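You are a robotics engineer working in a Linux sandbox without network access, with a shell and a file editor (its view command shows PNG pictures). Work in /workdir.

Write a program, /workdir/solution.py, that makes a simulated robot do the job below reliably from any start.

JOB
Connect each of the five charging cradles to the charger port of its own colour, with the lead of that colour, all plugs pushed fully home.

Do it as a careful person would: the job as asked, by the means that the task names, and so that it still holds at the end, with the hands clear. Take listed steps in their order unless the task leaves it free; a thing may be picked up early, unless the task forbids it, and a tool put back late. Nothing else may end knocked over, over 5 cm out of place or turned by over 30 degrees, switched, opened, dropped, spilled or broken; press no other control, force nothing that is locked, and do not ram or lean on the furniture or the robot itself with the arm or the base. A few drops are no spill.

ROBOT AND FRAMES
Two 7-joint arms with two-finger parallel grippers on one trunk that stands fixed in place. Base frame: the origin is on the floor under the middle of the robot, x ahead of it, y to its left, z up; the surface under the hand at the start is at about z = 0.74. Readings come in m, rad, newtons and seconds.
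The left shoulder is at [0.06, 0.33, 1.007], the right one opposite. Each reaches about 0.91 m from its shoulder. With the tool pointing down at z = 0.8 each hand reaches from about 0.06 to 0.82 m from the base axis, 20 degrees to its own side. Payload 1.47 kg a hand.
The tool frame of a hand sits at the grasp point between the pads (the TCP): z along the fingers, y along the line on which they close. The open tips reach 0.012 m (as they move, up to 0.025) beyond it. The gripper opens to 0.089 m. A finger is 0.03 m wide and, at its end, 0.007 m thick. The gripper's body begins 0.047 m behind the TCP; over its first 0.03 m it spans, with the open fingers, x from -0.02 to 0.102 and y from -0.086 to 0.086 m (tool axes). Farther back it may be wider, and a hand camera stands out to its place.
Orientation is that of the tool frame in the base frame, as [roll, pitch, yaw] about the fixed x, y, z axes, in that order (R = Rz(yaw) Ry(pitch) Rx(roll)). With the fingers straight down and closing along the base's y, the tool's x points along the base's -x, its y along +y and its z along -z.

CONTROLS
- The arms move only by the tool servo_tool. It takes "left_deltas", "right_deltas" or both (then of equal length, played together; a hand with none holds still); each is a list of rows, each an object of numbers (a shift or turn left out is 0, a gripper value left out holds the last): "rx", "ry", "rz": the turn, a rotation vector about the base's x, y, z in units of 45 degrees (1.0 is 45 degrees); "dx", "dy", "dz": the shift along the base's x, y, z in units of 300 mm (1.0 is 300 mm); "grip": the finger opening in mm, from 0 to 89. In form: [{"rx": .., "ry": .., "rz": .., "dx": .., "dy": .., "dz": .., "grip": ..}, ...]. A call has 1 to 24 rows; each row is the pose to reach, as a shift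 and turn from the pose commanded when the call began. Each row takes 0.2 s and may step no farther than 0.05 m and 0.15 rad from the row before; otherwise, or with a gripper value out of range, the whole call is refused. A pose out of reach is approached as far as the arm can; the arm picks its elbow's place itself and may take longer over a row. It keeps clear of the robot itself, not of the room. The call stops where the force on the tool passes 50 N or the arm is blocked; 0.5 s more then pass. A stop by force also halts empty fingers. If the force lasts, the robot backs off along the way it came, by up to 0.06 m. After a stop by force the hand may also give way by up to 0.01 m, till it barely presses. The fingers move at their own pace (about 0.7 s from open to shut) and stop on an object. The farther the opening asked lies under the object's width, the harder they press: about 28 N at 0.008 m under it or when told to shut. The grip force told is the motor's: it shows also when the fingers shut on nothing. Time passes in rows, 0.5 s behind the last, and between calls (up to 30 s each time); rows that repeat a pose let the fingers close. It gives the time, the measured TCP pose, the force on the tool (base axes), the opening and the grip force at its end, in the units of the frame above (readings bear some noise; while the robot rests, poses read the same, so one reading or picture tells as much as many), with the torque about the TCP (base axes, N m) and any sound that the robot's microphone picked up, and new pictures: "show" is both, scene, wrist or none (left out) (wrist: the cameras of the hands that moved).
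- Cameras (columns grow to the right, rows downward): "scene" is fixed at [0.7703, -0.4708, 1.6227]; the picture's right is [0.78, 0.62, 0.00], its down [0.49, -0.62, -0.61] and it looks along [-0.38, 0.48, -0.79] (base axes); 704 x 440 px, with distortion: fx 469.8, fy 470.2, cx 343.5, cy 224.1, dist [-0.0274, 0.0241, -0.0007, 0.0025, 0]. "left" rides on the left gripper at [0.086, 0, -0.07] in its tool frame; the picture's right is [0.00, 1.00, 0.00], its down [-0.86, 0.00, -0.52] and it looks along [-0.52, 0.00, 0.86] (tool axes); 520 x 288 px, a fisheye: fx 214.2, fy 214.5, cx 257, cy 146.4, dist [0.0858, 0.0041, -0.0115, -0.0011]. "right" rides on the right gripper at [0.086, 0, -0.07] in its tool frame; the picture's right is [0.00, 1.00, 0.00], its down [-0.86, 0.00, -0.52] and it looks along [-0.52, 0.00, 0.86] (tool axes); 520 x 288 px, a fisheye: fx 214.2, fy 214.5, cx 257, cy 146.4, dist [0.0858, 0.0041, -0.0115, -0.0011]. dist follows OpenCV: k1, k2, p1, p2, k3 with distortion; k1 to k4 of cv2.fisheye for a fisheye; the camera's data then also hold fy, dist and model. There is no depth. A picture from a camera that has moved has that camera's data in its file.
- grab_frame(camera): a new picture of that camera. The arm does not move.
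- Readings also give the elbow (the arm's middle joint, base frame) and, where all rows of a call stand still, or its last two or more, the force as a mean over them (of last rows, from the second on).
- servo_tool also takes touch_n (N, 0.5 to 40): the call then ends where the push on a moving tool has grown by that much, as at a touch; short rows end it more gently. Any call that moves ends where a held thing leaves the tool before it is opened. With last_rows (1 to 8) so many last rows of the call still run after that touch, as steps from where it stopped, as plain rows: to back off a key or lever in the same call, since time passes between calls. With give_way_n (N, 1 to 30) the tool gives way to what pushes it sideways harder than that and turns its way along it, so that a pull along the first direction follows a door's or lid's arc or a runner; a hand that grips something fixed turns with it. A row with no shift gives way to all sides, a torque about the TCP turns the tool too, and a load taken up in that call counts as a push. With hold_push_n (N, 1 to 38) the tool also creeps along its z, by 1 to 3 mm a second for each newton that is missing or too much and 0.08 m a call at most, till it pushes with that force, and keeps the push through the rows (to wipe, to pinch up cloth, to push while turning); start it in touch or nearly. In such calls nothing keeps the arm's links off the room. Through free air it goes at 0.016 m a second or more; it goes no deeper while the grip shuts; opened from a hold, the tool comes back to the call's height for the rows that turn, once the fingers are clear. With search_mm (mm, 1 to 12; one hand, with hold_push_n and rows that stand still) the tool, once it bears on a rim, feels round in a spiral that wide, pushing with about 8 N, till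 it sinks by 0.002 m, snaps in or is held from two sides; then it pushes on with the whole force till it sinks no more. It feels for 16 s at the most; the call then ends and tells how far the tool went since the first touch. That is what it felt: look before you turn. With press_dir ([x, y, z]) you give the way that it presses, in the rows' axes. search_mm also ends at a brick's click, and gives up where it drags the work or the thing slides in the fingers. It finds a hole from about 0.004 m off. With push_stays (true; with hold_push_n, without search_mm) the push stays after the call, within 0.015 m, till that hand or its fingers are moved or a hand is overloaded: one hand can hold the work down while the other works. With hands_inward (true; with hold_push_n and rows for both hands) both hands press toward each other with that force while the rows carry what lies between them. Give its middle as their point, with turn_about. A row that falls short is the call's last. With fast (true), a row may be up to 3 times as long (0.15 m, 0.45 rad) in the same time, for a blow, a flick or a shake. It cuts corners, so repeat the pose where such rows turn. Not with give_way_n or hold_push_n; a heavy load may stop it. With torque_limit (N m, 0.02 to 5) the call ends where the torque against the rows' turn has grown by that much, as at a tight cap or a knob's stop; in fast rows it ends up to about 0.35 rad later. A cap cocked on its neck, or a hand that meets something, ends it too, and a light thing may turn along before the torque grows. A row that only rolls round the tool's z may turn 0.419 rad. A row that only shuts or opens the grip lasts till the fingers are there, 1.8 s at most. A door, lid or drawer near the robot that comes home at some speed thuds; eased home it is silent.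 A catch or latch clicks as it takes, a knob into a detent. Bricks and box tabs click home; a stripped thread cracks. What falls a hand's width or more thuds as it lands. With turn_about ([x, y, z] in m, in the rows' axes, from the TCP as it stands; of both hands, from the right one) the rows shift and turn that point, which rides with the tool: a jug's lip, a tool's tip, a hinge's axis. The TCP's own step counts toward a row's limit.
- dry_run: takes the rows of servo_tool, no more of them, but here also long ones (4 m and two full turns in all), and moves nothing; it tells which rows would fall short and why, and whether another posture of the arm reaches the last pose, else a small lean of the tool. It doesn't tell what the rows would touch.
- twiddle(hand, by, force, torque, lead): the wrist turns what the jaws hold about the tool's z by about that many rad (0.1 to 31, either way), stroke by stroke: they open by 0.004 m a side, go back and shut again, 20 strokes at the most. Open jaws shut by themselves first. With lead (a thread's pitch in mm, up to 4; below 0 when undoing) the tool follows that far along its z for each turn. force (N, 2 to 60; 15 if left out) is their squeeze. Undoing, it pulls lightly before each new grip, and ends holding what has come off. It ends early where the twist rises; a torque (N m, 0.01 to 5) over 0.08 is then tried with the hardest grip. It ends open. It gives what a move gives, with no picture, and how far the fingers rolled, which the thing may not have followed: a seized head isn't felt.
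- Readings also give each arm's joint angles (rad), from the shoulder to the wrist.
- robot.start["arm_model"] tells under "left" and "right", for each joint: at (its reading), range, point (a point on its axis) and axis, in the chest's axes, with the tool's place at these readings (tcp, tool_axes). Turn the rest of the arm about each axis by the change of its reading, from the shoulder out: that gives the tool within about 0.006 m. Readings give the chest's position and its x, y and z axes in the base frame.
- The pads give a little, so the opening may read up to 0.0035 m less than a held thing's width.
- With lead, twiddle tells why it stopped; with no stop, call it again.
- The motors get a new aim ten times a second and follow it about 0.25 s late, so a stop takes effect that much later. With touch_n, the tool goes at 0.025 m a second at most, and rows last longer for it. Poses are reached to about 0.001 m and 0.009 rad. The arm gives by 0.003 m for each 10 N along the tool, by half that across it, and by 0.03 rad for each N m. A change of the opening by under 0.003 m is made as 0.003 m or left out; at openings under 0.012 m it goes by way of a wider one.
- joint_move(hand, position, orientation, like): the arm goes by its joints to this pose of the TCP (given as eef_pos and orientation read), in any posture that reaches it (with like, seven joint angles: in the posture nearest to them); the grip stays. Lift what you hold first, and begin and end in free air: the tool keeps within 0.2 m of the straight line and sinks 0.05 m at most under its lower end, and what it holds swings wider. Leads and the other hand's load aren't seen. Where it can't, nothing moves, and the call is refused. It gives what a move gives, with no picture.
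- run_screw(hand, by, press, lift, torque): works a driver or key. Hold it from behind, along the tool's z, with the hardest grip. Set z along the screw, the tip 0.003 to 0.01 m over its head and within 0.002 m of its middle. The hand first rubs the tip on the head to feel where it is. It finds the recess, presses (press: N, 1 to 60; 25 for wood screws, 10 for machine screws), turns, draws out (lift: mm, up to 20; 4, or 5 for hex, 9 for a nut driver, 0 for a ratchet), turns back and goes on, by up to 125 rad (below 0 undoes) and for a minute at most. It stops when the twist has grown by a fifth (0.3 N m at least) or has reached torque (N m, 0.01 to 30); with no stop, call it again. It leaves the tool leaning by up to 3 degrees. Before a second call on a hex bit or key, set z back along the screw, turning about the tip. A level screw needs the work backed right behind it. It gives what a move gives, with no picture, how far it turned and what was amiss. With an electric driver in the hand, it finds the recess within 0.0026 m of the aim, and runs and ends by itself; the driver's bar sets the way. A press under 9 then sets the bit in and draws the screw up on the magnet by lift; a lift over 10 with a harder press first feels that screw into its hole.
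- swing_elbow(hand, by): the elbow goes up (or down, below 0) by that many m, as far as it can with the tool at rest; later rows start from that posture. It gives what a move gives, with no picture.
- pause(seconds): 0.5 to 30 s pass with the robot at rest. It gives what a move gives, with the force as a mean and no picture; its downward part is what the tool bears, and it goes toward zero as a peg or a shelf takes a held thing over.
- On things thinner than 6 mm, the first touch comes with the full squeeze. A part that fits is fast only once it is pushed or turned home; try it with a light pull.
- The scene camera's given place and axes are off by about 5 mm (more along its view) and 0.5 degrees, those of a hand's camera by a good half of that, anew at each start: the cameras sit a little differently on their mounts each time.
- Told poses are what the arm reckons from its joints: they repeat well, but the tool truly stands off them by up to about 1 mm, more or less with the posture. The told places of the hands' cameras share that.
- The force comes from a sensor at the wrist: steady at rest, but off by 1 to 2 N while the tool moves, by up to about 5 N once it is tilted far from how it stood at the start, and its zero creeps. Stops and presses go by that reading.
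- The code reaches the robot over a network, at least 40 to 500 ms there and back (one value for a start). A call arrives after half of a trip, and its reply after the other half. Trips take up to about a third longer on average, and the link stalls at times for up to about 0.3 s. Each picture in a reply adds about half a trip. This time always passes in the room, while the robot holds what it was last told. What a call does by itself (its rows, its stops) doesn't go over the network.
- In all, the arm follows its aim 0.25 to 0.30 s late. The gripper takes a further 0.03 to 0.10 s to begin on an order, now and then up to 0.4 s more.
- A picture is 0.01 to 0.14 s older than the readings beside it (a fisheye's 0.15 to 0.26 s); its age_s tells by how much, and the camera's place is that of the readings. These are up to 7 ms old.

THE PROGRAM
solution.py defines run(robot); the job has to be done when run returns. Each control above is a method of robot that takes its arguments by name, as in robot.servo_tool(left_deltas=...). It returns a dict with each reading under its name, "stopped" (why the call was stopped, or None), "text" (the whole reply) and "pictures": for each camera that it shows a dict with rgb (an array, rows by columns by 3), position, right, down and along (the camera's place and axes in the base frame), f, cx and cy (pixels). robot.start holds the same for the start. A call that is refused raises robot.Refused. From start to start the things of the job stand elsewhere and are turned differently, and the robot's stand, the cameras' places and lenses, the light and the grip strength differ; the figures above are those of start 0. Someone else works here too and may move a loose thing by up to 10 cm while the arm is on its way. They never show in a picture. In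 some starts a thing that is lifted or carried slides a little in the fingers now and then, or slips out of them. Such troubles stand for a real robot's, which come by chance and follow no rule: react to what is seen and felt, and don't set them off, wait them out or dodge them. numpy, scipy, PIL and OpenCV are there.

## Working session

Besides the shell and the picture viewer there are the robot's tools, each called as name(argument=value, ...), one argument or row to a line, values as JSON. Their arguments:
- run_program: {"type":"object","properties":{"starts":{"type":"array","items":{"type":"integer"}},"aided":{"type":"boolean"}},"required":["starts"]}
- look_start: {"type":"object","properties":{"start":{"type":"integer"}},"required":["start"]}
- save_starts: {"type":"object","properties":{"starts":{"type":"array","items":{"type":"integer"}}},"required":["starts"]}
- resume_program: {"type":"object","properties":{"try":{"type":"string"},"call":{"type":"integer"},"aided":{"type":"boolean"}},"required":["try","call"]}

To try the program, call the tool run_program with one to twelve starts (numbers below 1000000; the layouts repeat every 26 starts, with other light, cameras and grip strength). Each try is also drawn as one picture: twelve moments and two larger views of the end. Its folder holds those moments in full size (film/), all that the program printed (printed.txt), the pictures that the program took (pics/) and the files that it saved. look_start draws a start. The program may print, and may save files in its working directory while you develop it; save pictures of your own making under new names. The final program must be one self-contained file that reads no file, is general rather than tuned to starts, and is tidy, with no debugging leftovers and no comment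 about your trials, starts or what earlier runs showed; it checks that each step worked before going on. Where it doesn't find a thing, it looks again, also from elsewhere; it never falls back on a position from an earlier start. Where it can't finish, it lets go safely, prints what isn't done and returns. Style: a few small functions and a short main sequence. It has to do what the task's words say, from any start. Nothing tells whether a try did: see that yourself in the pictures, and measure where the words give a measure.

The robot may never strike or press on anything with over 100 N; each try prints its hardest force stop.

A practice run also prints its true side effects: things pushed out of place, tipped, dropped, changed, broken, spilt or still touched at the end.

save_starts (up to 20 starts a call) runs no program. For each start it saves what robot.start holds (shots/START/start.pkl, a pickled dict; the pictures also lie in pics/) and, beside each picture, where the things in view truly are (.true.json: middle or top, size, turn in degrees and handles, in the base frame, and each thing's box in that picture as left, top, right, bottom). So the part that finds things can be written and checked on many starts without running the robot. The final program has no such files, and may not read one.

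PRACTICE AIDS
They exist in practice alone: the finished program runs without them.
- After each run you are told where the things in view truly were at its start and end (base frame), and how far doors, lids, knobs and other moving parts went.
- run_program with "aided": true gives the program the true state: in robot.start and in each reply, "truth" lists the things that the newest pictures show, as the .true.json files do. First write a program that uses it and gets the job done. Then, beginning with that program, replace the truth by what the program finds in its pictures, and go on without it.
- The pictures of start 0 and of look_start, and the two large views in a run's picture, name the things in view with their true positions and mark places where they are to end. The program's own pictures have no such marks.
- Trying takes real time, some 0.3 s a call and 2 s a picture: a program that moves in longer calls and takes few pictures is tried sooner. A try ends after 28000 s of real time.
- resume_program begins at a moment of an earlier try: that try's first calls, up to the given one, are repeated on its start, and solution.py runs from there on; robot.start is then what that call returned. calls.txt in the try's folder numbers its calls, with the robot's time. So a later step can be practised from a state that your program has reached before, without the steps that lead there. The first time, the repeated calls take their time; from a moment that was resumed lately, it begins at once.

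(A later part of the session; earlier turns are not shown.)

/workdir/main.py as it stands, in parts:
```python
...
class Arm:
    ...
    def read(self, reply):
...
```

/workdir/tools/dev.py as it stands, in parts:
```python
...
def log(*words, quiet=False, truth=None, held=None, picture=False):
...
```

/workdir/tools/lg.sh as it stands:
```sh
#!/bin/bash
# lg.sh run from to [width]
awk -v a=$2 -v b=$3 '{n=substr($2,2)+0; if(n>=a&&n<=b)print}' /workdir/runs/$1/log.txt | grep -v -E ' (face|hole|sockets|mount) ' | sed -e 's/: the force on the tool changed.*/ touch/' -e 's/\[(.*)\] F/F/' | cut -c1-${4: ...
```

View /workdir/v/a.png

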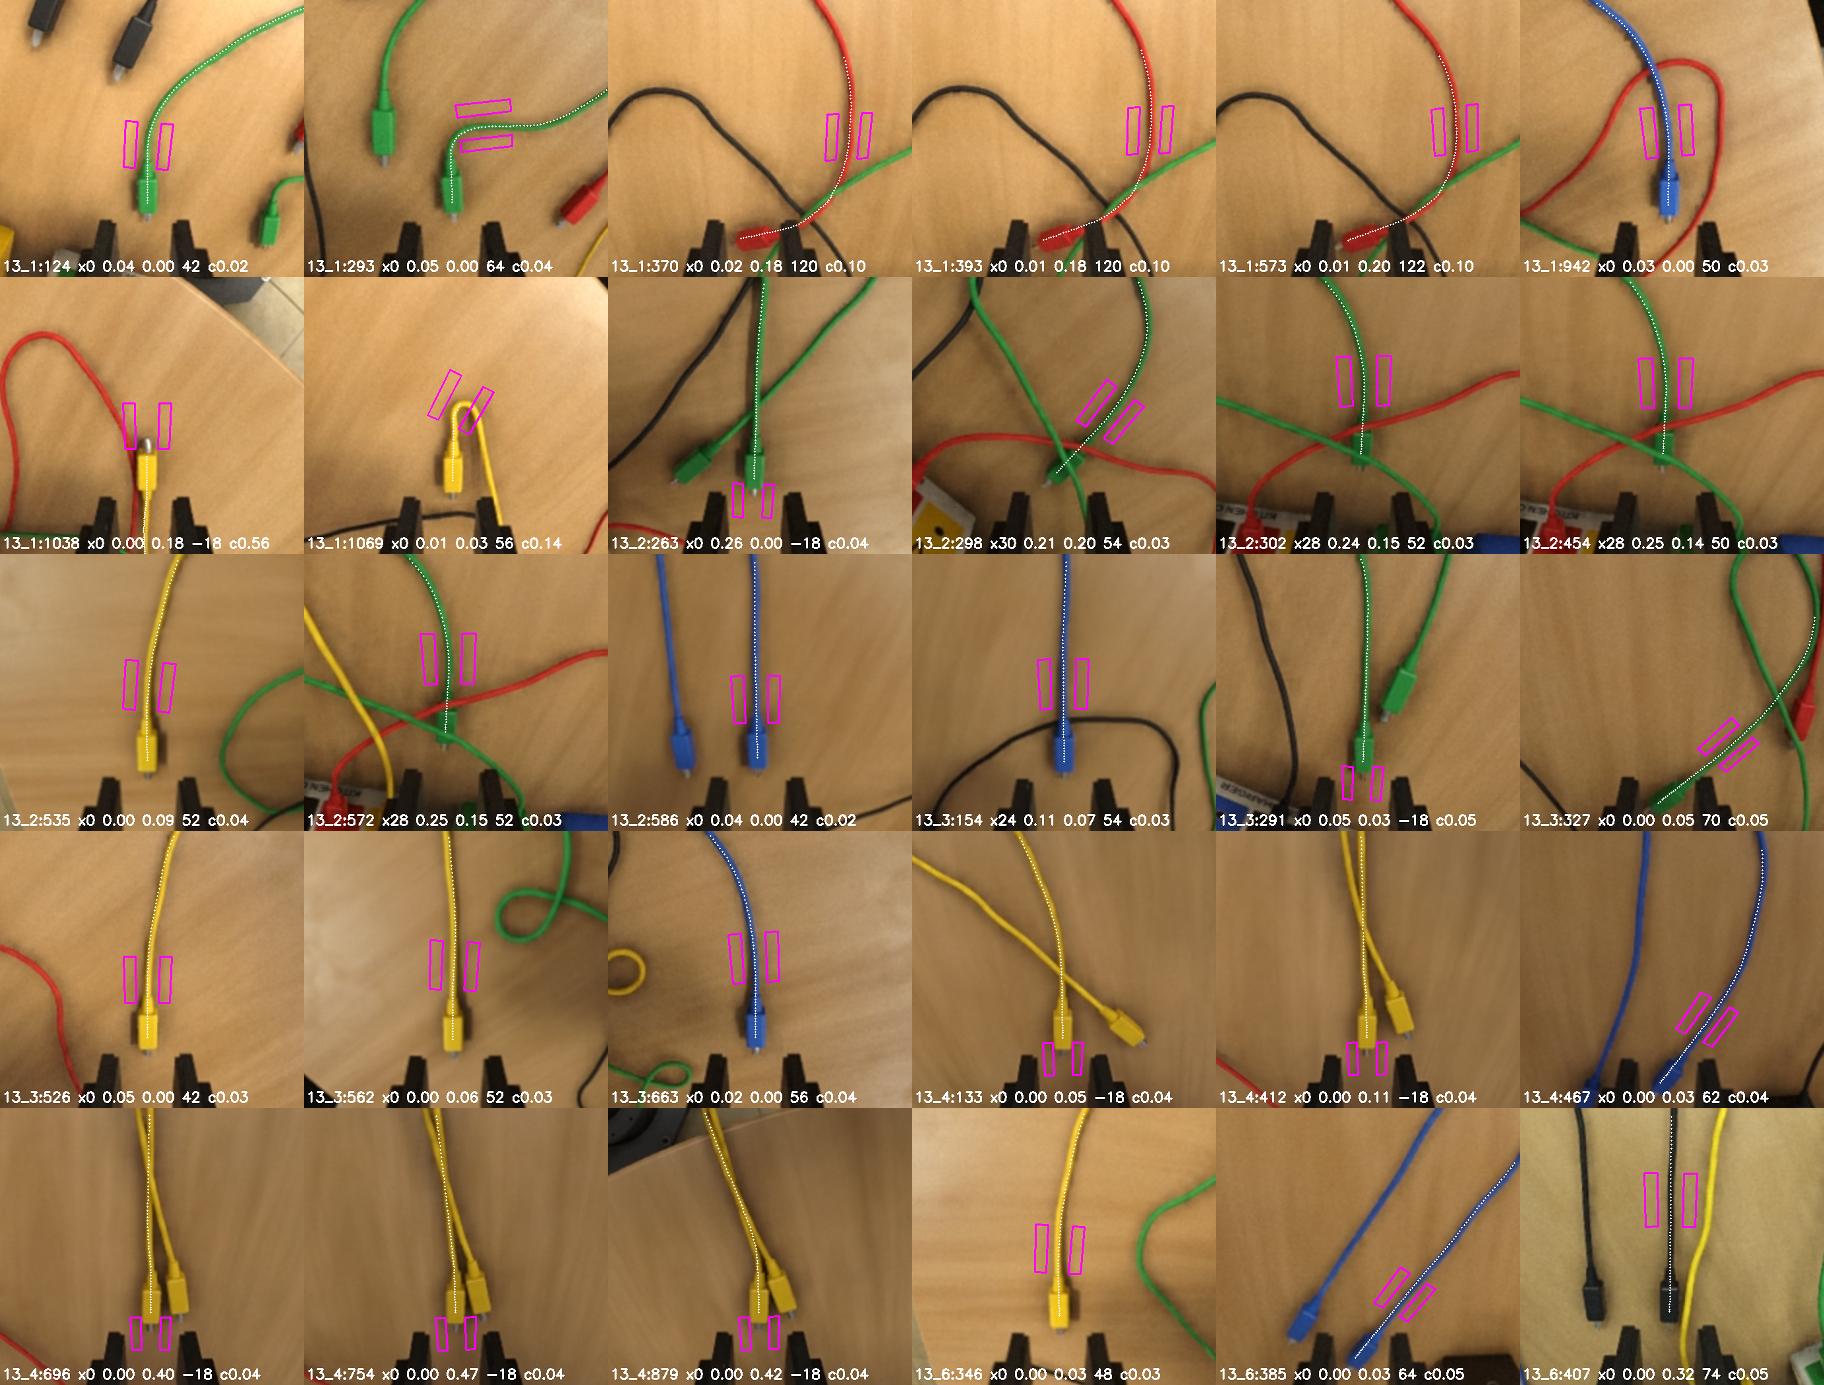

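run_program(
  starts=[1,2,4,12,0,5,8,10,11,13,14,15],
  aided=true,
)

```text
start 1: the program ran to its end; ended at 1509 s after 942 calls; force stops 0; side effects: none; picture: runs/014_start1/film.png
truly, at the start (base frame, m): red lead middle [0.329, 0.044, 0.742]; red plug middle [0.454, 0.059, 0.746], turned -94.0 degrees; red plug middle [0.45, 0.011, 0.746], turned -94.0 degrees; blue lead middle [0.345, -0.292, 0.742]; blue plug middle [0.458, -0.237, 0.746], turned -75.0 degrees; blue plug middle [0.47, -0.284, 0.746], turned -75.0 degrees; green lead middle [0.424, -0.01, 0.743]; green plug middle [0.517, -0.01, 0.746], turned -65.0 degrees; green plug middle [0.538, -0.053, 0.746], turned -65.0 degrees; yellow lead middle [0.45, 0.189, 0.742]; yellow plug middle [0.554, 0.26, 0.746], turned -67.0 degrees; yellow plug middle [0.573, 0.216, 0.746], turned -67.0 degrees; black lead middle [0.335, -0.12, 0.742]; black plug middle [0.458, -0.099, 0.746], turned -91.0 degrees; black plug middle [0.457, -0.147, 0.746], turned -91.0 degrees; electric corkscrew middle [0.706, 0.16, 0.824], turned -90.0 degrees
truly, at the end (base frame, m): red lead middle [0.513, 0.196, 0.756]; red plug middle [0.6, 0.35, 0.776], turned -90.0 degrees; red plug middle [0.6, 0.036, 0.776], turned -90.0 degrees; blue lead middle [0.504, 0.108, 0.758]; blue plug middle [0.6, 0.255, 0.776], turned -90.0 degrees; blue plug middle [0.6, -0.036, 0.776], turned -90.0 degrees; green lead middle [0.499, 0.063, 0.753]; green plug middle [0.6, 0.16, 0.776], turned -90.0 degrees; green plug middle [0.6, -0.072, 0.776], turned -90.0 degrees; yellow lead middle [0.492, -0.043, 0.756]; yellow plug middle [0.6, 0.072, 0.776], turned -90.0 degrees; yellow plug middle [0.6,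 -0.16, 0.776], turned -90.0 degrees; black lead middle [0.497, -0.128, 0.755]; black plug middle [0.6, 0.0, 0.776], turned -90.0 degrees; black plug middle [0.6, -0.255, 0.776], turned -90.0 degrees; nutmeg grinder middle [0.706, 0.255, 0.818], turned -90.0 degrees
clock 1509 wall 1341 calls 942

start 2: the program ran to its end; ended at 1458 s after 846 calls; force stops 0; side effects: none; picture: runs/014_start2/film.png
truly, at the start (base frame, m): red lead middle [0.546, 0.199, 0.742]; red plug middle [0.669, 0.224, 0.746], turned -90.0 degrees; red plug middle [0.67, 0.176, 0.746], turned -90.0 degrees; blue lead middle [0.515, -0.33, 0.742]; blue plug middle [0.616, -0.256, 0.746], turned -65.0 degrees; blue plug middle [0.637, -0.299, 0.746], turned -65.0 degrees; green lead middle [0.485, 0.024, 0.743]; green plug middle [0.609, 0.067, 0.746], turned -79.0 degrees; green plug middle [0.601, 0.027, 0.746], turned -81.0 degrees; yellow lead middle [0.488, 0.392, 0.742]; yellow plug middle [0.612, 0.415, 0.746], turned -91.0 degrees; yellow plug middle [0.611, 0.367, 0.746], turned -91.0 degrees; black lead middle [0.504, -0.029, 0.743]; black plug middle [0.624, -0.085, 0.746], turned -122.0 degrees; black plug middle [0.583, -0.117, 0.746], turned -118.0 degrees; candle lighter middle [0.806, -0.11, 0.832], turned -90.0 degrees
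truly, at the end (base frame, m): red lead middle [0.613, 0.241, 0.756]; red plug middle [0.7, 0.4, 0.776], turned -90.0 degrees; red plug middle [0.7, 0.086, 0.776], turned -90.0 degrees; blue lead middle [0.604, 0.159, 0.759]; blue plug middle [0.7, 0.305, 0.776], turned -90.0 degrees; blue plug middle [0.7, 0.014, 0.776], turned -90.0 degrees; green lead middle [0.609, 0.097, 0.757]; green plug middle [0.7, 0.21, 0.776], turned -90.0 degrees; green plug middle [0.7, -0.022, 0.776], turned -87.0 degrees; yellow lead middle [0.592, 0.008, 0.757]; yellow plug middle [0.7, 0.122, 0.776], turned -90.0 degrees; yellow plug middle [0.7, -0.11, 0.776], turned -90.0 degrees; black lead middle [0.597, -0.075, 0.756]; black plug middle [0.7, 0.05, 0.776], turned -90.0 degrees; black plug middle [0.7, -0.205, 0.776], turned -91.0 degrees; milk whisk middle [0.806, 0.4, 0.828], turned -90.0 degrees
clock 1458 wall 1269 calls 846

start 4: the program ran to its end; ended at 2256 s after 1681 calls; force stops 0; side effects: none; picture: runs/014_start4/film.png
truly, at the start (base frame, m): red lead middle [0.419, 0.093, 0.742]; red plug middle [0.541, 0.064, 0.746], turned -115.0 degrees; red plug middle [0.521, 0.02, 0.746], turned -115.0 degrees; blue lead middle [0.508, -0.378, 0.742]; blue plug middle [0.63, -0.41, 0.746], turned -116.0 degrees; blue plug middle [0.609, -0.454, 0.746], turned -116.0 degrees; green lead middle [0.424, -0.02, 0.742]; green plug middle [0.539, -0.069, 0.746], turned -124.0 degrees; green plug middle [0.513, -0.109, 0.746], turned -124.0 degrees; yellow lead middle [0.383, 0.221, 0.742]; yellow plug middle [0.497, 0.273, 0.746], turned -76.0 degrees; yellow plug middle [0.509, 0.227, 0.746], turned -76.0 degrees; black lead middle [0.318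, -0.196, 0.742]; black plug middle [0.417, -0.119, 0.746], turned -63.0 degrees; black plug middle [0.438, -0.162, 0.746], turned -63.0 degrees; candle lighter middle [0.706, -0.21, 0.832], turned -90.0 degrees
truly, at the end (base frame, m): red lead middle [0.516, 0.128, 0.759]; red plug middle [0.6, 0.3, 0.776], turned -90.0 degrees; red plug middle [0.6, -0.014, 0.776], turned -90.0 degrees; blue lead middle [0.508, -0.378, 0.742]; blue plug middle [0.63, -0.41, 0.746], turned -116.0 degrees; blue plug middle [0.609, -0.454, 0.746], turned -116.0 degrees; green lead middle [0.51, 0.014, 0.76]; green plug middle [0.6, 0.11, 0.776], turned -90.0 degrees; green plug middle [0.6, -0.122, 0.776], turned -90.0 degrees; yellow lead middle [0.492, -0.092, 0.758]; yellow plug middle [0.6, 0.022, 0.776], turned -90.0 degrees; yellow plug middle [0.6, -0.21, 0.776], turned -90.0 degrees; black lead middle [0.497, -0.178, 0.755]; black plug middle [0.6, -0.05, 0.776], turned -90.0 degrees; black plug middle [0.6, -0.305, 0.776], turned -90.0 degrees; milk whisk middle [0.706, 0.3, 0.828], turned -90.0 degrees
not done: the blue cradle is not plugged in
not done: the blue port is not plugged in
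clock 2256 wall 1667 calls 1681

start 12: the program ran to its end; ended at 3172 s after 2086 calls; force stops 0; side effects: none; picture: runs/014_start12/film.png
truly, at the start (base frame, m): red lead middle [0.416, 0.158, 0.744]; red plug middle [0.527, 0.191, 0.746], turned -97.0 degrees; red plug middle [0.549, 0.144, 0.746], turned -87.0 degrees; blue lead middle [0.445, -0.223, 0.742]; blue plug middle [0.566, -0.256, 0.746], turned -117.0 degrees; blue plug middle [0.544, -0.299, 0.746], turned -118.0 degrees; green lead middle [0.402, 0.13, 0.743]; green plug middle [0.525, 0.103, 0.746], turned -116.0 degrees; green plug middle [0.504, 0.058, 0.746], turned -106.0 degrees; yellow lead middle [0.455, 0.289, 0.742]; yellow plug middle [0.541, 0.38, 0.746], turned -55.0 degrees; yellow plug middle [0.569, 0.341, 0.746], turned -55.0 degrees; black lead middle [0.341, -0.152, 0.743]; black plug middle [0.467, -0.101, 0.746], turned -74.0 degrees; black plug middle [0.448, -0.131, 0.746], turned -62.0 degrees; honey stirrer middle [0.706, -0.255, 0.831], turned -90.0 degrees
truly, at the end (base frame, m): red lead middle [0.523, 0.117, 0.748]; red plug middle [0.559, 0.269, 0.746], turned -5.0 degrees; red plug middle [0.54, 0.015, 0.746], turned -108.0 degrees; blue lead middle [0.506, 0.104, 0.761]; blue plug middle [0.6, 0.255, 0.776], turned -90.0 degrees; blue plug middle [0.6, -0.036, 0.776], turned -90.0 degrees; green lead middle [0.53, 0.057, 0.757]; green plug middle [0.6, -0.072, 0.776], turned -90.0 degrees; green plug middle [0.6, 0.16, 0.776], turned -90.0 degrees; yellow lead middle [0.531, -0.036, 0.761]; yellow plug middle [0.6, -0.16, 0.776], turned -32.0 degrees; yellow plug middle [0.6, 0.072, 0.776], turned -90.0 degrees; black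 lead middle [0.501, -0.131, 0.755]; black plug middle [0.6, 0.0, 0.776], turned -90.0 degrees; black plug middle [0.6, -0.255, 0.776], turned -90.0 degrees; milk whisk middle [0.706, 0.35, 0.828], turned -90.0 degrees
not done: the red cradle is not plugged in
not done: the red port is not plugged in
clock 3172 wall 2382 calls 2085

start 0: the program ran to its end; ended at 1418 s after 923 calls; force stops 0; side effects: none; picture: runs/014_start0/film.png
truly, at the start (base frame, m): red lead middle [0.391, 0.233, 0.744]; red plug middle [0.507, 0.182, 0.746], turned -125.0 degrees; red plug middle [0.478, 0.143, 0.746], turned -124.0 degrees; blue lead middle [0.447, -0.294, 0.742]; blue plug middle [0.549, -0.221, 0.746], turned -65.0 degrees; blue plug middle [0.569, -0.265, 0.746], turned -65.0 degrees; green lead middle [0.435, 0.146, 0.743]; green plug middle [0.56, 0.125, 0.746], turned -109.0 degrees; green plug middle [0.54, 0.083, 0.746], turned -112.0 degrees; yellow lead middle [0.372, 0.307, 0.743]; yellow plug middle [0.472, 0.385, 0.746], turned -62.0 degrees; yellow plug middle [0.492, 0.341, 0.746], turned -65.0 degrees; black lead middle [0.474, 0.069, 0.743]; black plug middle [0.589, 0.021, 0.746], turned -122.0 degrees; black plug middle [0.563, -0.02, 0.746], turned -123.0 degrees; electric corkscrew middle [0.756, 0.21, 0.824], turned -90.0 degrees
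truly, at the end (base frame, m): red lead middle [0.582, 0.218, 0.76]; red plug middle [0.65, 0.086, 0.775], turned -7.0 degrees; red plug middle [0.65, 0.4, 0.776], turned -90.0 degrees; blue lead middle [0.554, 0.159, 0.758]; blue plug middle [0.65, 0.305, 0.776], turned -90.0 degrees; blue plug middle [0.65, 0.014, 0.776], turned -90.0 degrees; green lead middle [0.543, 0.094, 0.754]; green plug middle [0.65, 0.21, 0.776], turned -90.0 degrees; green plug middle [0.65, -0.022, 0.776], turned -90.0 degrees; yellow lead middle [0.584, 0.053, 0.773]; yellow plug middle [0.65, 0.122, 0.776], turned 90.0 degrees; yellow plug middle [0.65, -0.11, 0.776], turned -32.0 degrees; black lead middle [0.548, -0.072, 0.754]; black plug middle [0.65, 0.05, 0.776], turned -90.0 degrees; black plug middle [0.65, -0.205, 0.776], turned -90.0 degrees; milk whisk middle [0.756, 0.4, 0.828], turned -90.0 degrees
clock 1418 wall 1310 calls 923

start 5: the program ran to its end; ended at 1005 s after 686 calls; force stops 0; side effects: none; picture: runs/014_start5/film.png
truly, at the start (base frame, m): red lead middle [0.431, 0.277, 0.742]; red plug middle [0.55, 0.24, 0.746], turned -121.0 degrees; red plug middle [0.528, 0.199, 0.746], turned -112.0 degrees; blue lead middle [0.429, -0.336, 0.742]; blue plug middle [0.541, -0.278, 0.746], turned -73.0 degrees; blue plug middle [0.554, -0.324, 0.746], turned -73.0 degrees; green lead middle [0.493, 0.116, 0.742]; green plug middle [0.609, 0.163, 0.746], turned -79.0 degrees; green plug middle [0.618, 0.116, 0.746], turned -79.0 degrees; yellow lead middle [0.446, 0.324, 0.744]; yellow plug middle [0.574, 0.357, 0.746], turned -75.0 degrees; yellow plug middle [0.56, 0.313, 0.746], turned -75.0 degrees; black lead middle [0.482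, -0.177, 0.742]; black plug middle [0.596, -0.125, 0.746], turned -76.0 degrees; black plug middle [0.607, -0.171, 0.746], turned -76.0 degrees
truly, at the end (base frame, m): red lead middle [0.561, 0.243, 0.757]; red plug middle [0.65, 0.4, 0.776], turned -90.0 degrees; red plug middle [0.65, 0.086, 0.776], turned -90.0 degrees; blue lead middle [0.554, 0.158, 0.759]; blue plug middle [0.65, 0.305, 0.776], turned -90.0 degrees; blue plug middle [0.65, 0.014, 0.776], turned -90.0 degrees; green lead middle [0.543, 0.093, 0.754]; green plug middle [0.65, 0.21, 0.776], turned -90.0 degrees; green plug middle [0.65, -0.022, 0.776], turned -90.0 degrees; yellow lead middle [0.542, 0.007, 0.757]; yellow plug middle [0.65, 0.122, 0.776], turned -90.0 degrees; yellow plug middle [0.65, -0.11, 0.776], turned -90.0 degrees; black lead middle [0.546, -0.077, 0.757]; black plug middle [0.65, 0.05, 0.776], turned -90.0 degrees; black plug middle [0.65, -0.205, 0.776], turned -90.0 degrees; milk whisk middle [0.756, 0.4, 0.828], turned -90.0 degrees
clock 1005 wall 903 calls 686

start 8: the program ran to its end; ended at 1081 s after 769 calls; force stops 0; side effects: none; picture: runs/014_start8/film.png
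truly, at the start (base frame, m): red lead middle [0.474, 0.177, 0.744]; red plug middle [0.599, 0.166, 0.746], turned -107.0 degrees; red plug middle [0.586, 0.119, 0.746], turned -103.0 degrees; blue lead middle [0.524, -0.241, 0.743]; blue plug middle [0.641, -0.29, 0.746], turned -123.0 degrees; blue plug middle [0.612, -0.328, 0.746], turned -123.0 degrees; green lead middle [0.501, 0.073, 0.742]; green plug middle [0.625, 0.059, 0.746], turned -108.0 degrees; green plug middle [0.611, 0.013, 0.746], turned -108.0 degrees; yellow lead middle [0.44, 0.207, 0.744]; yellow plug middle [0.518, 0.304, 0.746], turned -51.0 degrees; yellow plug middle [0.549, 0.268, 0.746], turned -51.0 degrees; black lead middle [0.482, -0.143, 0.743]; black plug middle [0.567, -0.052, 0.746], turned -53.0 degrees; black plug middle [0.596, -0.091, 0.746], turned -53.0 degrees; candle lighter middle [0.806, -0.16, 0.832], turned -90.0 degrees
truly, at the end (base frame, m): red lead middle [0.65, 0.162, 0.773]; red plug middle [0.7, 0.35, 0.776], turned -89.0 degrees; red plug middle [0.7, 0.036, 0.776], turned -90.0 degrees; blue lead middle [0.623, 0.081, 0.765]; blue plug middle [0.7, 0.255, 0.776], turned -108.0 degrees; blue plug middle [0.7, -0.036, 0.776], turned -90.0 degrees; green lead middle [0.597, 0.055, 0.754]; green plug middle [0.7, 0.16, 0.775], turned -89.0 degrees; green plug middle [0.7, -0.072, 0.776], turned -90.0 degrees; yellow lead middle [0.636, -0.011, 0.767]; yellow plug middle [0.7, -0.16, 0.776], turned -47.0 degrees; yellow plug middle [0.7, 0.072, 0.776], turned -89.0 degrees; black lead middle [0.618, -0.092, 0.762]; black plug middle [0.7, 0.0, 0.776], turned -89.0 degrees; black plug middle [0.7, -0.255, 0.776], turned -90.0 degrees; milk whisk middle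 [0.806, 0.35, 0.828], turned -90.0 degrees
clock 1081 wall 1093 calls 769

start 10: the program ran to its end; ended at 1373 s after 835 calls; force stops 0; side effects: none; picture: runs/014_start10/film.png
truly, at the start (base frame, m): red lead middle [0.459, 0.074, 0.743]; red plug middle [0.594, 0.109, 0.746], turned -83.0 degrees; red plug middle [0.567, 0.063, 0.746], turned -75.0 degrees; blue lead middle [0.369, -0.351, 0.742]; blue plug middle [0.48, -0.293, 0.746], turned -73.0 degrees; blue plug middle [0.494, -0.339, 0.746], turned -73.0 degrees; green lead middle [0.488, -0.01, 0.742]; green plug middle [0.611, -0.033, 0.746], turned -111.0 degrees; green plug middle [0.594, -0.078, 0.746], turned -113.0 degrees; yellow lead middle [0.426, 0.334, 0.742]; yellow plug middle [0.549, 0.313, 0.746], turned -111.0 degrees; yellow plug middle [0.532, 0.268, 0.746], turned -111.0 degrees; black lead middle [0.399, -0.117, 0.742]; black plug middle [0.522, -0.092, 0.746], turned -90.0 degrees; black plug middle [0.523, -0.14, 0.746], turned -90.0 degrees; candle lighter middle [0.756, -0.16, 0.832], turned -90.0 degrees
truly, at the end (base frame, m): red lead middle [0.562, 0.192, 0.757]; red plug middle [0.65, 0.35, 0.776], turned -90.0 degrees; red plug middle [0.65, 0.036, 0.776], turned -90.0 degrees; blue lead middle [0.554, 0.108, 0.759]; blue plug middle [0.65, 0.255, 0.776], turned -90.0 degrees; blue plug middle [0.65, -0.036, 0.776], turned -90.0 degrees; green lead middle [0.543, 0.044, 0.754]; green plug middle [0.65, 0.16, 0.776], turned -90.0 degrees; green plug middle [0.65, -0.072, 0.776], turned -90.0 degrees; yellow lead middle [0.542, -0.042, 0.757]; yellow plug middle [0.65, 0.072, 0.776], turned -90.0 degrees; yellow plug middle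 [0.65, -0.16, 0.776], turned -90.0 degrees; black lead middle [0.547, -0.128, 0.755]; black plug middle [0.65, 0.0, 0.776], turned -90.0 degrees; milk whisk middle [0.756, 0.35, 0.828], turned -90.0 degrees; nutmeg grinder middle [0.756, 0.255, 0.818], turned -90.0 degrees
clock 1373 wall 1162 calls 835

start 11: the program ran to its end; ended at 1263 s after 681 calls; force stops 0; side effects: none; picture: runs/014_start11/film.png
truly, at the start (base frame, m): red lead middle [0.417, 0.104, 0.742]; red plug middle [0.542, 0.112, 0.746], turned -97.0 degrees; red plug middle [0.536, 0.065, 0.746], turned -97.0 degrees; blue lead middle [0.522, -0.527, 0.742]; blue plug middle [0.614, -0.441, 0.746], turned -58.0 degrees; blue plug middle [0.639, -0.482, 0.746], turned -58.0 degrees; green lead middle [0.415, -0.073, 0.742]; green plug middle [0.54, -0.082, 0.746], turned -105.0 degrees; green plug middle [0.527, -0.128, 0.746], turned -105.0 degrees; yellow lead middle [0.499, 0.202, 0.742]; yellow plug middle [0.624, 0.205, 0.746], turned -100.0 degrees; yellow plug middle [0.616, 0.158, 0.746], turned -100.0 degrees; black lead middle [0.383, -0.249, 0.742]; black plug middle [0.496, -0.195, 0.746], turned -75.0 degrees; black plug middle [0.508, -0.241, 0.746], turned -75.0 degrees; nutmeg grinder middle [0.756, 0.155, 0.818], turned -90.0 degrees
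truly, at the end (base frame, m): red lead middle [0.561, 0.093, 0.757]; red plug middle [0.65, 0.25, 0.776], turned -90.0 degrees; red plug middle [0.65, -0.064, 0.776], turned -90.0 degrees; blue lead middle [0.554, 0.007, 0.759]; blue plug middle [0.65, 0.155, 0.776], turned -90.0 degrees; blue plug middle [0.65, -0.136, 0.776], turned -91.0 degrees; green lead middle [0.543, -0.056, 0.754]; green plug middle [0.65, 0.06, 0.776], turned -90.0 degrees; green plug middle [0.65, -0.172, 0.776], turned -90.0 degrees; yellow lead middle [0.542, -0.142, 0.757]; yellow plug middle [0.65, -0.028, 0.776], turned -91.0 degrees; yellow plug middle [0.65, -0.26, 0.776], turned -91.0 degrees; black lead middle [0.547, -0.227, 0.756]; black plug middle [0.65, -0.1, 0.776], turned -90.0 degrees; black plug middle [0.65, -0.355, 0.776], turned -90.0 degrees; milk whisk middle [0.756, 0.25, 0.828], turned -90.0 degrees
clock 1263 wall 1039 calls 681

start 13: the program ran to its end; ended at 1248 s after 864 calls; force stops 0; side effects: none; picture: runs/014_start13/film.png
truly, at the start (base frame, m): red lead middle [0.482, 0.282, 0.742]; red plug middle [0.607, 0.292, 0.746], turned -94.0 degrees; red plug middle [0.602, 0.245, 0.746], turned -97.0 degrees; blue lead middle [0.343, -0.153, 0.741]; blue plug middle [0.463, -0.114, 0.746], turned -83.0 degrees; blue plug middle [0.469, -0.162, 0.746], turned -83.0 degrees; green lead middle [0.454, 0.152, 0.742]; green plug middle [0.579, 0.154, 0.746], turned -100.0 degrees; green plug middle [0.571, 0.107, 0.746], turned -100.0 degrees; yellow lead middle [0.415, 0.343, 0.742]; yellow plug middle [0.535, 0.39, 0.746], turned -72.0 degrees; yellow plug middle [0.532, 0.361, 0.746], turned -73.0 degrees; black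 lead middle [0.445, -0.103, 0.743]; black plug middle [0.556, -0.043, 0.746], turned -75.0 degrees; black plug middle [0.568, -0.089, 0.746], turned -75.0 degrees; nutmeg grinder middle [0.756, 0.305, 0.818], turned -90.0 degrees
truly, at the end (base frame, m): red lead middle [0.561, 0.242, 0.757]; red plug middle [0.65, 0.4, 0.776], turned -91.0 degrees; red plug middle [0.65, 0.086, 0.776], turned -90.0 degrees; blue lead middle [0.554, 0.158, 0.759]; blue plug middle [0.65, 0.305, 0.776], turned -90.0 degrees; blue plug middle [0.65, 0.014, 0.776], turned -90.0 degrees; green lead middle [0.543, 0.093, 0.755]; green plug middle [0.65, 0.21, 0.776], turned -90.0 degrees; green plug middle [0.65, -0.022, 0.776], turned -90.0 degrees; yellow lead middle [0.542, 0.008, 0.757]; yellow plug middle [0.65, 0.122, 0.776], turned -90.0 degrees; yellow plug middle [0.65, -0.11, 0.776], turned -90.0 degrees; black lead middle [0.547, -0.08, 0.755]; black plug middle [0.65, 0.05, 0.776], turned -90.0 degrees; black plug middle [0.65, -0.205, 0.776], turned -90.0 degrees; milk whisk middle [0.756, 0.4, 0.828], turned -90.0 degrees
clock 1248 wall 1098 calls 864

start 14: the program ran to its end; ended at 1306 s after 806 calls; force stops 0; side effects: none; picture: runs/014_start14/film.png
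truly, at the start (base frame, m): red lead middle [0.447, 0.109, 0.742]; red plug middle [0.542, 0.19, 0.746], turned -60.0 degrees; red plug middle [0.566, 0.149, 0.746], turned -60.0 degrees; blue lead middle [0.436, -0.341, 0.742]; blue plug middle [0.548, -0.283, 0.746], turned -73.0 degrees; blue plug middle [0.562, -0.329, 0.746], turned -73.0 degrees; green lead middle [0.454, -0.028, 0.743]; green plug middle [0.561, 0.042, 0.746], turned -61.0 degrees; green plug middle [0.571, 0.002, 0.746], turned -64.0 degrees; yellow lead middle [0.495, 0.289, 0.742]; yellow plug middle [0.607, 0.344, 0.746], turned -75.0 degrees; yellow plug middle [0.62, 0.298, 0.746], turned -75.0 degrees; black lead middle [0.468, -0.113, 0.742]; black plug middle [0.593, -0.123, 0.746], turned -98.0 degrees; black plug middle [0.58, -0.168, 0.746], turned -106.0 degrees; electric corkscrew middle [0.756, 0.21, 0.824], turned -90.0 degrees
truly, at the end (base frame, m): red lead middle [0.561, 0.243, 0.757]; red plug middle [0.65, 0.4, 0.776], turned -90.0 degrees; red plug middle [0.65, 0.086, 0.776], turned -90.0 degrees; blue lead middle [0.554, 0.158, 0.759]; blue plug middle [0.65, 0.305, 0.775], turned -90.0 degrees; blue plug middle [0.65, 0.014, 0.776], turned -90.0 degrees; green lead middle [0.543, 0.094, 0.753]; green plug middle [0.65, 0.21, 0.776], turned -90.0 degrees; green plug middle [0.65, -0.022, 0.776], turned -90.0 degrees; yellow lead middle [0.542, 0.008, 0.757]; yellow plug middle [0.65, 0.122, 0.776], turned -90.0 degrees; yellow plug middle [0.65, -0.11, 0.776], turned -90.0 degrees; black lead middle [0.546, -0.077, 0.756]; black plug middle [0.65, 0.05, 0.776], turned -90.0 degrees; black plug middle [0.65, -0.205, 0.775], turned -90.0 degrees; milk whisk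 middle [0.756, 0.4, 0.828], turned -90.0 degrees
clock 1306 wall 1089 calls 806

start 15: the program ran to its end; ended at 1060 s after 726 calls; force stops 0; side effects: none; picture: runs/014_start15/film.png
truly, at the start (base frame, m): red lead middle [0.356, 0.154, 0.743]; red plug middle [0.484, 0.136, 0.746], turned -110.0 degrees; red plug middle [0.465, 0.1, 0.746], turned -106.0 degrees; blue lead middle [0.369, -0.36, 0.742]; blue plug middle [0.477, -0.295, 0.746], turned -70.0 degrees; blue plug middle [0.493, -0.341, 0.746], turned -70.0 degrees; green lead middle [0.427, 0.119, 0.742]; green plug middle [0.554, 0.099, 0.746], turned -111.0 degrees; green plug middle [0.531, 0.056, 0.746], turned -107.0 degrees; yellow lead middle [0.418, 0.335, 0.742]; yellow plug middle [0.536, 0.377, 0.746], turned -82.0 degrees; yellow plug middle [0.543, 0.33, 0.746], turned -82.0 degrees; black lead middle [0.429, -0.083, 0.742]; black plug middle [0.553, -0.106, 0.746], turned -112.0 degrees; black plug middle [0.535, -0.15, 0.746], turned -112.0 degrees; nutmeg grinder middle [0.706, 0.255, 0.818], turned -90.0 degrees
truly, at the end (base frame, m): red lead middle [0.511, 0.191, 0.757]; red plug middle [0.6, 0.35, 0.776], turned -90.0 degrees; red plug middle [0.6, 0.036, 0.776], turned -90.0 degrees; blue lead middle [0.504, 0.108, 0.759]; blue plug middle [0.6, 0.255, 0.776], turned -90.0 degrees; blue plug middle [0.6, -0.036, 0.776], turned -90.0 degrees; green lead middle [0.493, 0.043, 0.754]; green plug middle [0.6, 0.16, 0.776], turned -90.0 degrees; green plug middle [0.6, -0.072, 0.776], turned -90.0 degrees; yellow lead middle [0.492, -0.041, 0.757]; yellow plug middle [0.6, 0.072, 0.776], turned -90.0 degrees; yellow plug middle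 [0.6, -0.16, 0.776], turned -90.0 degrees; black lead middle [0.497, -0.127, 0.756]; black plug middle [0.6, 0.0, 0.776], turned -90.0 degrees; black plug middle [0.6, -0.255, 0.776], turned -90.0 degrees; nutmeg grinder middle [0.706, 0.255, 0.818], turned -90.0 degrees
clock 1060 wall 956 calls 726
```

```bash
cd /workdir; cat tools/res.py; python tools/res.py 014
```

```text
import sys,glob,re
# res.py runprefix : one line of events per try
for d in sorted(glob.glob(f'/workdir/runs/{sys.argv[1]}*'),key=lambda d:int(d.split('start')[-1])):
    out=[]; L=open(d+'/log.txt').read().split('\n')
    for l in L:
        w=l.split()
        if len(w)<3: 
            continue
        k=w[2]
        if k=='MOVE': out.append(' '+w[3][:3].replace('bla','k').replace('gre','g').replace('red','r').replace('yel','y').replace('blu','b')+w[4][0].upper()+w[1]+':')
        elif k=='inspect': out.append('i' if w[4].strip()!='[]' else 'i0')
        elif k=='pick':
            wd=float(w[w.index('w')+1]); out.append('p%s'%('' if abs(wd-.012)<.0016 else '(w%.0f)'%(wd*1000)))
        elif k=='carry' and w[3]=='False': out.append('!c')
        elif k=='lay': out.append('L')
        elif k=='push': out.append('S' if w[3]=='True' else 'x')
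        elif k=='unwind': out.append('u')
        elif k=='pull': out.append('PULL%.0f'%(1000*float(w[3])))
        elif k=='press': out.append('%s%.0f'%('S' if w[3]=='True' else '',float(w[4])))
        elif 'out of reach' in l: out.append('R')
        elif k=='Traceback': out.append('TRACE')
        elif k=='heard:' or k=='heard': out.append('<'+w[-1][:6]+'>')
        elif k=='CHECK': out.append(' '+' '.join(w[2:]))
    print(d.split('/')[-1],open(d+'/printed.txt').read().strip().replace('\n','; ')[-150:],'|',''.join(out))Traceback (most recent call last):
  File "/workdir/tools/res.py", line 18, in <module>
    elif k=='pull': out.append('PULL%.0f'%(1000*float(w[3])))
                                                ~~~~~^^^^^^
ValueError: could not convert string to float: 'True'
```

```bash
cd /workdir; cat > tools/res.py <<'E'
import sys,glob,re
# res.py runprefix : one line of events per try
for d in sorted(glob.glob(f'/workdir/runs/{sys.argv[1]}*'),key=lambda d:int(d.split('start')[-1])):
    out=[]; L=open(d+'/log.txt').read().split('\n'); chk=0
    for l in L:
        w=l.split()
        if len(w)<3: continue
        k=w[2]
        if k=='MOVE': out.append(' '+w[3][:3].replace('bla','k').replace('gre','g').replace('red','r').replace('yel','y').replace('blu','b')+w[4][0].upper()+w[1][1:]+':'); mv=True
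        elif k=='inspect': out.append('' if w[4].strip()!='[]' else 'i0')
        elif k=='pick':
            wd=float(w[w.index('w')+1]); b=int(w[3])
            if b!=20: out.append('h%d(w%.0f)'%(b,wd*1000))
            elif abs(wd-.012)>=.0016: out.append('(w%.0f)'%(wd*1000))
        elif k=='carry' and w[3]=='False': out.append('!c')
        elif k=='lay': out.append('L')
        elif k=='push': out.append('S' if w[3]=='True' else 'x')
        elif k=='refused': out.append('REF')
        elif k=='pull': out.append('D' if w[3]=='True' else '!d')
        elif k=='press': out.append('s' if w[3]=='True' else '.' if abs(float(w[4]))<2.5 else '[%.0f]'%float(w[4]))
        elif 'out of reach' in l: out.append('R')
        elif k=='Traceback': out.append('TRACE')
        elif k=='heard:' or k=='heard': out.append('<'+w[-1][:6]+'>')
        elif k=='CHECK': out.append('='+w[3])
    print(d.split('/')[-1].replace('_start','_'),'FAIL' if 'not done' in open(d+'/printed.txt').read() else 'ok','|',''.join(out))
E
python tools/res.py 014
```

```text
014_0 ok |  kC90:S kP123:S rX156:L gC181:S rX218:(w20) rX244:h86(w2)DL gP289:h84(w3)DL gP332:S rC391:(w20) rC433:h70(w3)!dL rC462:h-18(w5)L rC486:S rP518:L rP542:S yC575:L yP599:S yC632:S bC672:L bP696:S bC734:S..[5]..[5]....=10
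014_1 ok |  gX95:L gX120:L kC149:S kP181:S rX221:L rX248:(w20) rX268:h42(w7)DL gC294:S gP328:S rX364:h120(w3)DL yX390:L yX417:L rP441:S rC480:h86(w2)DL rC506:R!cL rC535:h42(w7)DL rC561:S yC595:L yP619:S yC653:S bC692:L bP716:S bC752:S[6]..[5].....R(w24)=10
014_2 ok |  gX78:L kP105:S kC137:S yX174:L rC197:S rP233:h58(w3)DL rP263:L rP287:S gP321:xxxxxxxL gP424:S gC461:S yC496:L yP520:S yC557:S bC594:L bP618:S bC653:S..........=10
014_4 FAIL | RRR gX101:L gX130:L kC161:S rX198:L kP227:S rX265:L gC295:S gP333:S yX375:L yX404:L rP433:S rC472:S yC517:L yP548:S yC589:S bC632: bC644: bC656: bC668: bC680: bC692: bC704: bC716: bC728: bC740: bC752: bC764: bC776: bC788:...(w0)....(w0).=8...(w0)....(w0).=8...(w0)....(w0).=8...(w0)....(w0).=8...(w0)....(w0).=8...(w0)....(w0).=8
014_5 ok | RR gP92:S gC129:S kP166:S kC201:S yX235:L yX260:L rC283:S rP319:S yC354:L yP378:S yC410:S bC446:L bP470:S bC504:S..........=10
014_8 ok |  kC87:S kP121:S rX156:L gC181:S gP220:S rP253:S rC288:S yC319:L yP346:S yC384:(w17) yC404:h-18(w5)!c!cL yC429:xxxxxS bC522:L bP548:S bC580:S....[11].....=10
014_10 ok |  gX87:L gX112:L kC139:S kP171:S rX209:L rX233:L gC257:S gP291:S yX324:L yX349:L rC372:S rP404:h48(w0)L rP424:h56(w3)DL rP454:S yC489:L yP515:S yC553:S bC586:L bP612:S bC650:S..........=10
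014_11 ok |  gC90:S gP126:S kC158:S kP190:S yX224:L yX247:L rC272:S rP303:S yC337:L yP361:S yC398:S bC435:L bP461:S bC495:S..........=10
014_12 FAIL | REFRRRRR bX105:h52(w3)DL kC130:S kP162:S rX201:L gC244:i0(w20) gC292:h-18(w6)L gP325:S gC360:h144(w0)L gC386:!c!cL gC413:h152(w3)!dL rX437:L yX463:h52(w3)DL rP488:h68(w2)DL gC512:S rC565: rC589: rC600: rC610: rC626: rC636: rC646: rC662: yC672:L yP696:S yC728:L yC768:S rC814: bC837:L bP875:S bC909:S rC961: rC990: rC1019: rP1048:i0(w2) rC1084:.....(w0)...(w0)=8.....(w0)...(w0)=8.....(w0)...(w0)=8.....(w0)...(w0)=8.....(w0)...(w0)=8.....(w0)...(w0)=8
014_13 ok |  kC90:S kP127:S gP181:S gC235:S rP286:S rC340:S bP391:(w20) yC434:L yP477:S yC529:S bP587:i0h64(w3)DL bC619:L bP643:S bC680:S..........=10
014_14 ok | RR rX92:L gC122:S gP155:S kP189:S kC222:S yX258:L yX281:L rC306:S rP340:R(w20) rP355:RRh84(w14)R!dLRR rP384:h60(w0)L rP409:S yC452:L yP476:S yC512:S bC545:L bP571:S bC606:S[7].......[7].=10
014_15 ok |  kP95:S kC129:S rX161:L rX184:L gP209:S gC253:S yX290:L rP313:S rC351:S yC383:L yP407:S yC443:S bC478:L bP502:S bC538:S.........R(w24)=10
```

```bash
cd /workdir; tools/lg.sh 014_start4 632 645 200 | grep -v -E 'joints|effort'; echo; tools/lg.sh 014_start15 700 730 200 | grep -v -E 'joints|effort' | tail -8; echo; tools/lg.sh 014_start14 336 410 200 | grep -v -E 'plugs|effort'; grep -h ' press ' runs/014_start8/log.txt runs/014_start14/log.txt | awk '$5>2.5' | cut -c1-330
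```

```text
 958.7 #632 plugs blue ['(0.6193 -0.4588 -26d q0.88)', '(0.6404 -0.4154 -25d q0.86)'] | TRUE (0.6417 -0.4157 0.746 -26d t90) (0.6207 -0.4597 0.746 -26d t90)
 958.7 #632 MOVE blue cradle (0.6404 -0.4154 -25d q0.86) [ 0.395 -0.046  0.776] False None
 973.5 #644 plugs blue ['(0.6191 -0.4584 -25d q0.88)', '(0.6401 -0.4152 -25d q0.85)'] | TRUE (0.6417 -0.4157 0.746 -26d t90) (0.6207 -0.4597 0.746 -26d t90)
 973.5 #644 MOVE blue cradle (0.6401 -0.4152 -25d q0.85) [ 0.395 -0.046  0.776] False None

1041.8 #712 pick 20 left tilt 0.0 yaw -0.0 flip False off [-0.1  0.1  0.1] w 0.0122 F [-1.9  1.   0.3] | INHAND [ 1.5  0.2 -0.2] dyaw 0 tilt 90 [0.613 0.255 0.776]
1047.1 #717 press False 1.0 F [-23.2   1.7  11.2] end [0.5927 0.2552 0.7993]
1053.9 #721    left hand out of reach, approached as far as the arm can: row 2 (row 2: joint 3, 7 at its end (1 is at the shoulder); short by 0.035 m and 0.017 rad)
1053.9 #722 pick 20 left tilt 0.0 yaw -0.0 flip False off [  1.8 -65.7  49.9] w 0.0239 F [-0.4 -0.4  0.3] | INHAND [ -0.4 -29.4 -50. ] dyaw -0 tilt 91 [0.613 0.255 0.776]
1057.9 #724 CHECK 10

 547.7 #340 joints [-1.8  0.4  2.1  2.2 -0.4  1.2 -2.7] [-1.2  0.2  1.7  2.  -0.2  1.1 -2.5]
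 547.7 #340 MOVE red port (0.5022 0.0466 -28d q0.87) [0.465 0.084 0.776] True None
 554.0 #344 inspect left ['(0.5006 0.0473 -30d q0.91)'] | TRUE (0.6630 0.4000 0.776 0d t90) (0.5024 0.0467 0.746 -29d t90)
 554.0 #344 crossed 0 [0.    0.207] [(0.02, 0.0), (0.062, 0.06), (0.064, 0.06)] 66
 557.9 #346    left hand out of reach, approached as far as the arm can: row 1 (row 1: joint 3, 7 at its end (1 is at the shoulder); short by 0.01 m and 0.035 rad)
 557.9 #347 pick 20 left tilt 0.0 yaw -30.0 flip False off [-1.2 -2.2 71. ] w 0.0195 F [-0.6 -0.1 -0.3] | INHAND [  1.8   2.1 -71. ] dyaw -1 tilt 90 [0.5024 0.0467 0.746 ]
 570.0 #355 joints [-2.3  0.2  2.5  2.2 -0.1  1.1 -2.9] [-1.2  0.2  1.7  2.1 -0.2  1.1 -2.5]
 570.0 #355 MOVE red port (0.5017 0.0474 -28d q0.89) [0.465 0.084 0.776] True None
 575.9 #359 inspect left ['(0.5003 0.0476 -30d q0.88)'] | TRUE (0.6630 0.4000 0.776 0d t90) (0.5024 0.0467 0.746 -29d t90)
 575.9 #359 crossed 0 [0.    0.212] [(0.084, 0.07), (0.082, 0.07), (0.086, 0.07)] 66
 579.5 #361    left hand out of reach, approached as far as the arm can: row 1 (row 1: joint 3, 7 at its end (1 is at the shoulder); short by 0.01 m and 0.017 rad)
 582.3 #362    right hand out of reach, approached as far as the arm can: row 10 (row 10: the arm would meet the other arm; short by 0.019 m and 0.087 rad)
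 582.3 #363 pick 84 right tilt 0.0 yaw -93.0 flip False off [  -7.4 -110.7   99.3] w 0.0136 F [ -1.5 -11.9   3.4] | INHAND [-44.6  71.1 -95.2] dyaw 39 tilt 90 [0.5024 0.0467 0.746 ]
 584.0 #364   STOP stopped in row 1 (right hand) touch
 585.2 #365   STOP stopped in row 1 (right hand) touch
 585.2 #365    right hand out of reach, approached as far as the arm can: row 1 (row 1: the arm would meet the other arm; short by 0.022 m and 0.035 rad)
 585.2 #365 pull False [0.00517316 0.10387126 0.015     ] [ 0.4455 -0.0013  0.8664] w 0.0136 F [-0.3 -0.4  0.6]
 586.8 #366   STOP stopped in row 4 (right hand) touch
 586.8 #366 lay [ 0.4459 -0.0019  0.8585] w 0.0136 F [ 0.8 -1.6 -0.3]
 595.6 #370    left hand out of reach, approached as far as the arm can: row 1 (row 1: joint 3, 7 at its end (1 is at the shoulder); short by 0.037 m and 0.087 rad)
 598.4 #373    left hand out of reach, approached as far as the arm can: row 1 (row 1: joint 3, 7 at its end (1 is at the shoulder); short by 0.025 m and 0.0 rad)
 601.4 #374 unwind left [-2.571, -0.11, 3.081, 2.138, 0.012, 0.874, -3.081] [-0.771, 0.52, 1.408, 2.1, -0.609, 1.025, -2.63]
 616.5 #384 joints [-1.5  0.7  1.5  2.  -0.8  1.2 -2.8] [-1.2  0.3  1.3  2.1 -0.4  1.  -2.7]
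 616.5 #384 MOVE red port (0.4998 0.0481 -30d q0.89) [0.465 0.084 0.776] True None
 621.8 #387 inspect left ['(0.5006 0.0478 -30d q0.89)'] | TRUE (0.6630 0.4000 0.776 0d t90) (0.5024 0.0467 0.746 -29d t90)
 621.8 #387 crossed 0 [0.   0.21] [(0.06, 0.22), (0.062, 0.22), (0.074, 0.22)] 66
 637.6 #397   STOP stopped in row 5 (left hand) touch
 639.8 #400 pick 60 left tilt 0.0 yaw -67.0 flip False off [-0.1 -0.4  3.9] w 0.0 F [-0.1 -0.2 -0.4] | INHAND [38.7 -0.5 -0.3] dyaw -1 tilt 89 [0.4779 0.0299 0.746 ]
 639.8 #400 lay [0.4554 0.0841 0.7696] w 0.0 F [-0.1 -0.2 -0.4]
 654.1 #409 joints [-1.4  0.8  1.9  2.2 -0.7  1.4 -2.4] [-1.2  0.2  1.7  2.1 -0.2  1.1 -2.5]
 654.1 #409 MOVE red port (0.4721 0.0353 -84d q0.87) [0.465 0.084 0.776] True None
 989.1 #689 press False 11.3 [(-1.6, [0.6844, -0.0004, 0.7999]), (5.8, 0.2, False), (14.1, 0.1, False), (18.6, 0.6, False), (21.1, 1.8, False), (24.2, 1.6, False), (26.7, 1.6, False), (27.2, 3.2, False), (30.0, 2.0, False), (39.1, 0.2, False)] F [-39.3  14.5   9.4] end [ 0.6957 -0.0009  0.7982]
1096.0 #655 press False 6.6 [(-0.4, [0.6416, -0.2051, 0.7998]), (8.1, 0.2, False), (14.9, 0.3, False), (19.7, 0.1, False), (26.7, 0.7, False), (27.0, 2.6, False), (27.6, 2.6, False), (36.0, 0.1, False)] F [-36.   -6.7  10.4] end [ 0.6482 -0.2049  0.798 ]
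1275.2 #785 press False 7.0 [(-1.4, [0.6409, 0.3049, 0.7988]), (6.5, 0.2, False), (15.0, 0.2, False), (19.0, 0.2, False), (25.4, 0.8, False), (26.2, 2.1, False), (26.7, 2.8, False), (32.7, 0.7, False)] F [-32.7   3.6  10.2] end [0.6479 0.3049 0.7964]
```

```bash
cd /workdir; python tools/top.py 3 14_12:105,200,244,325,360,413,463,512,565,672,837,961
```

```text
(no output)
```

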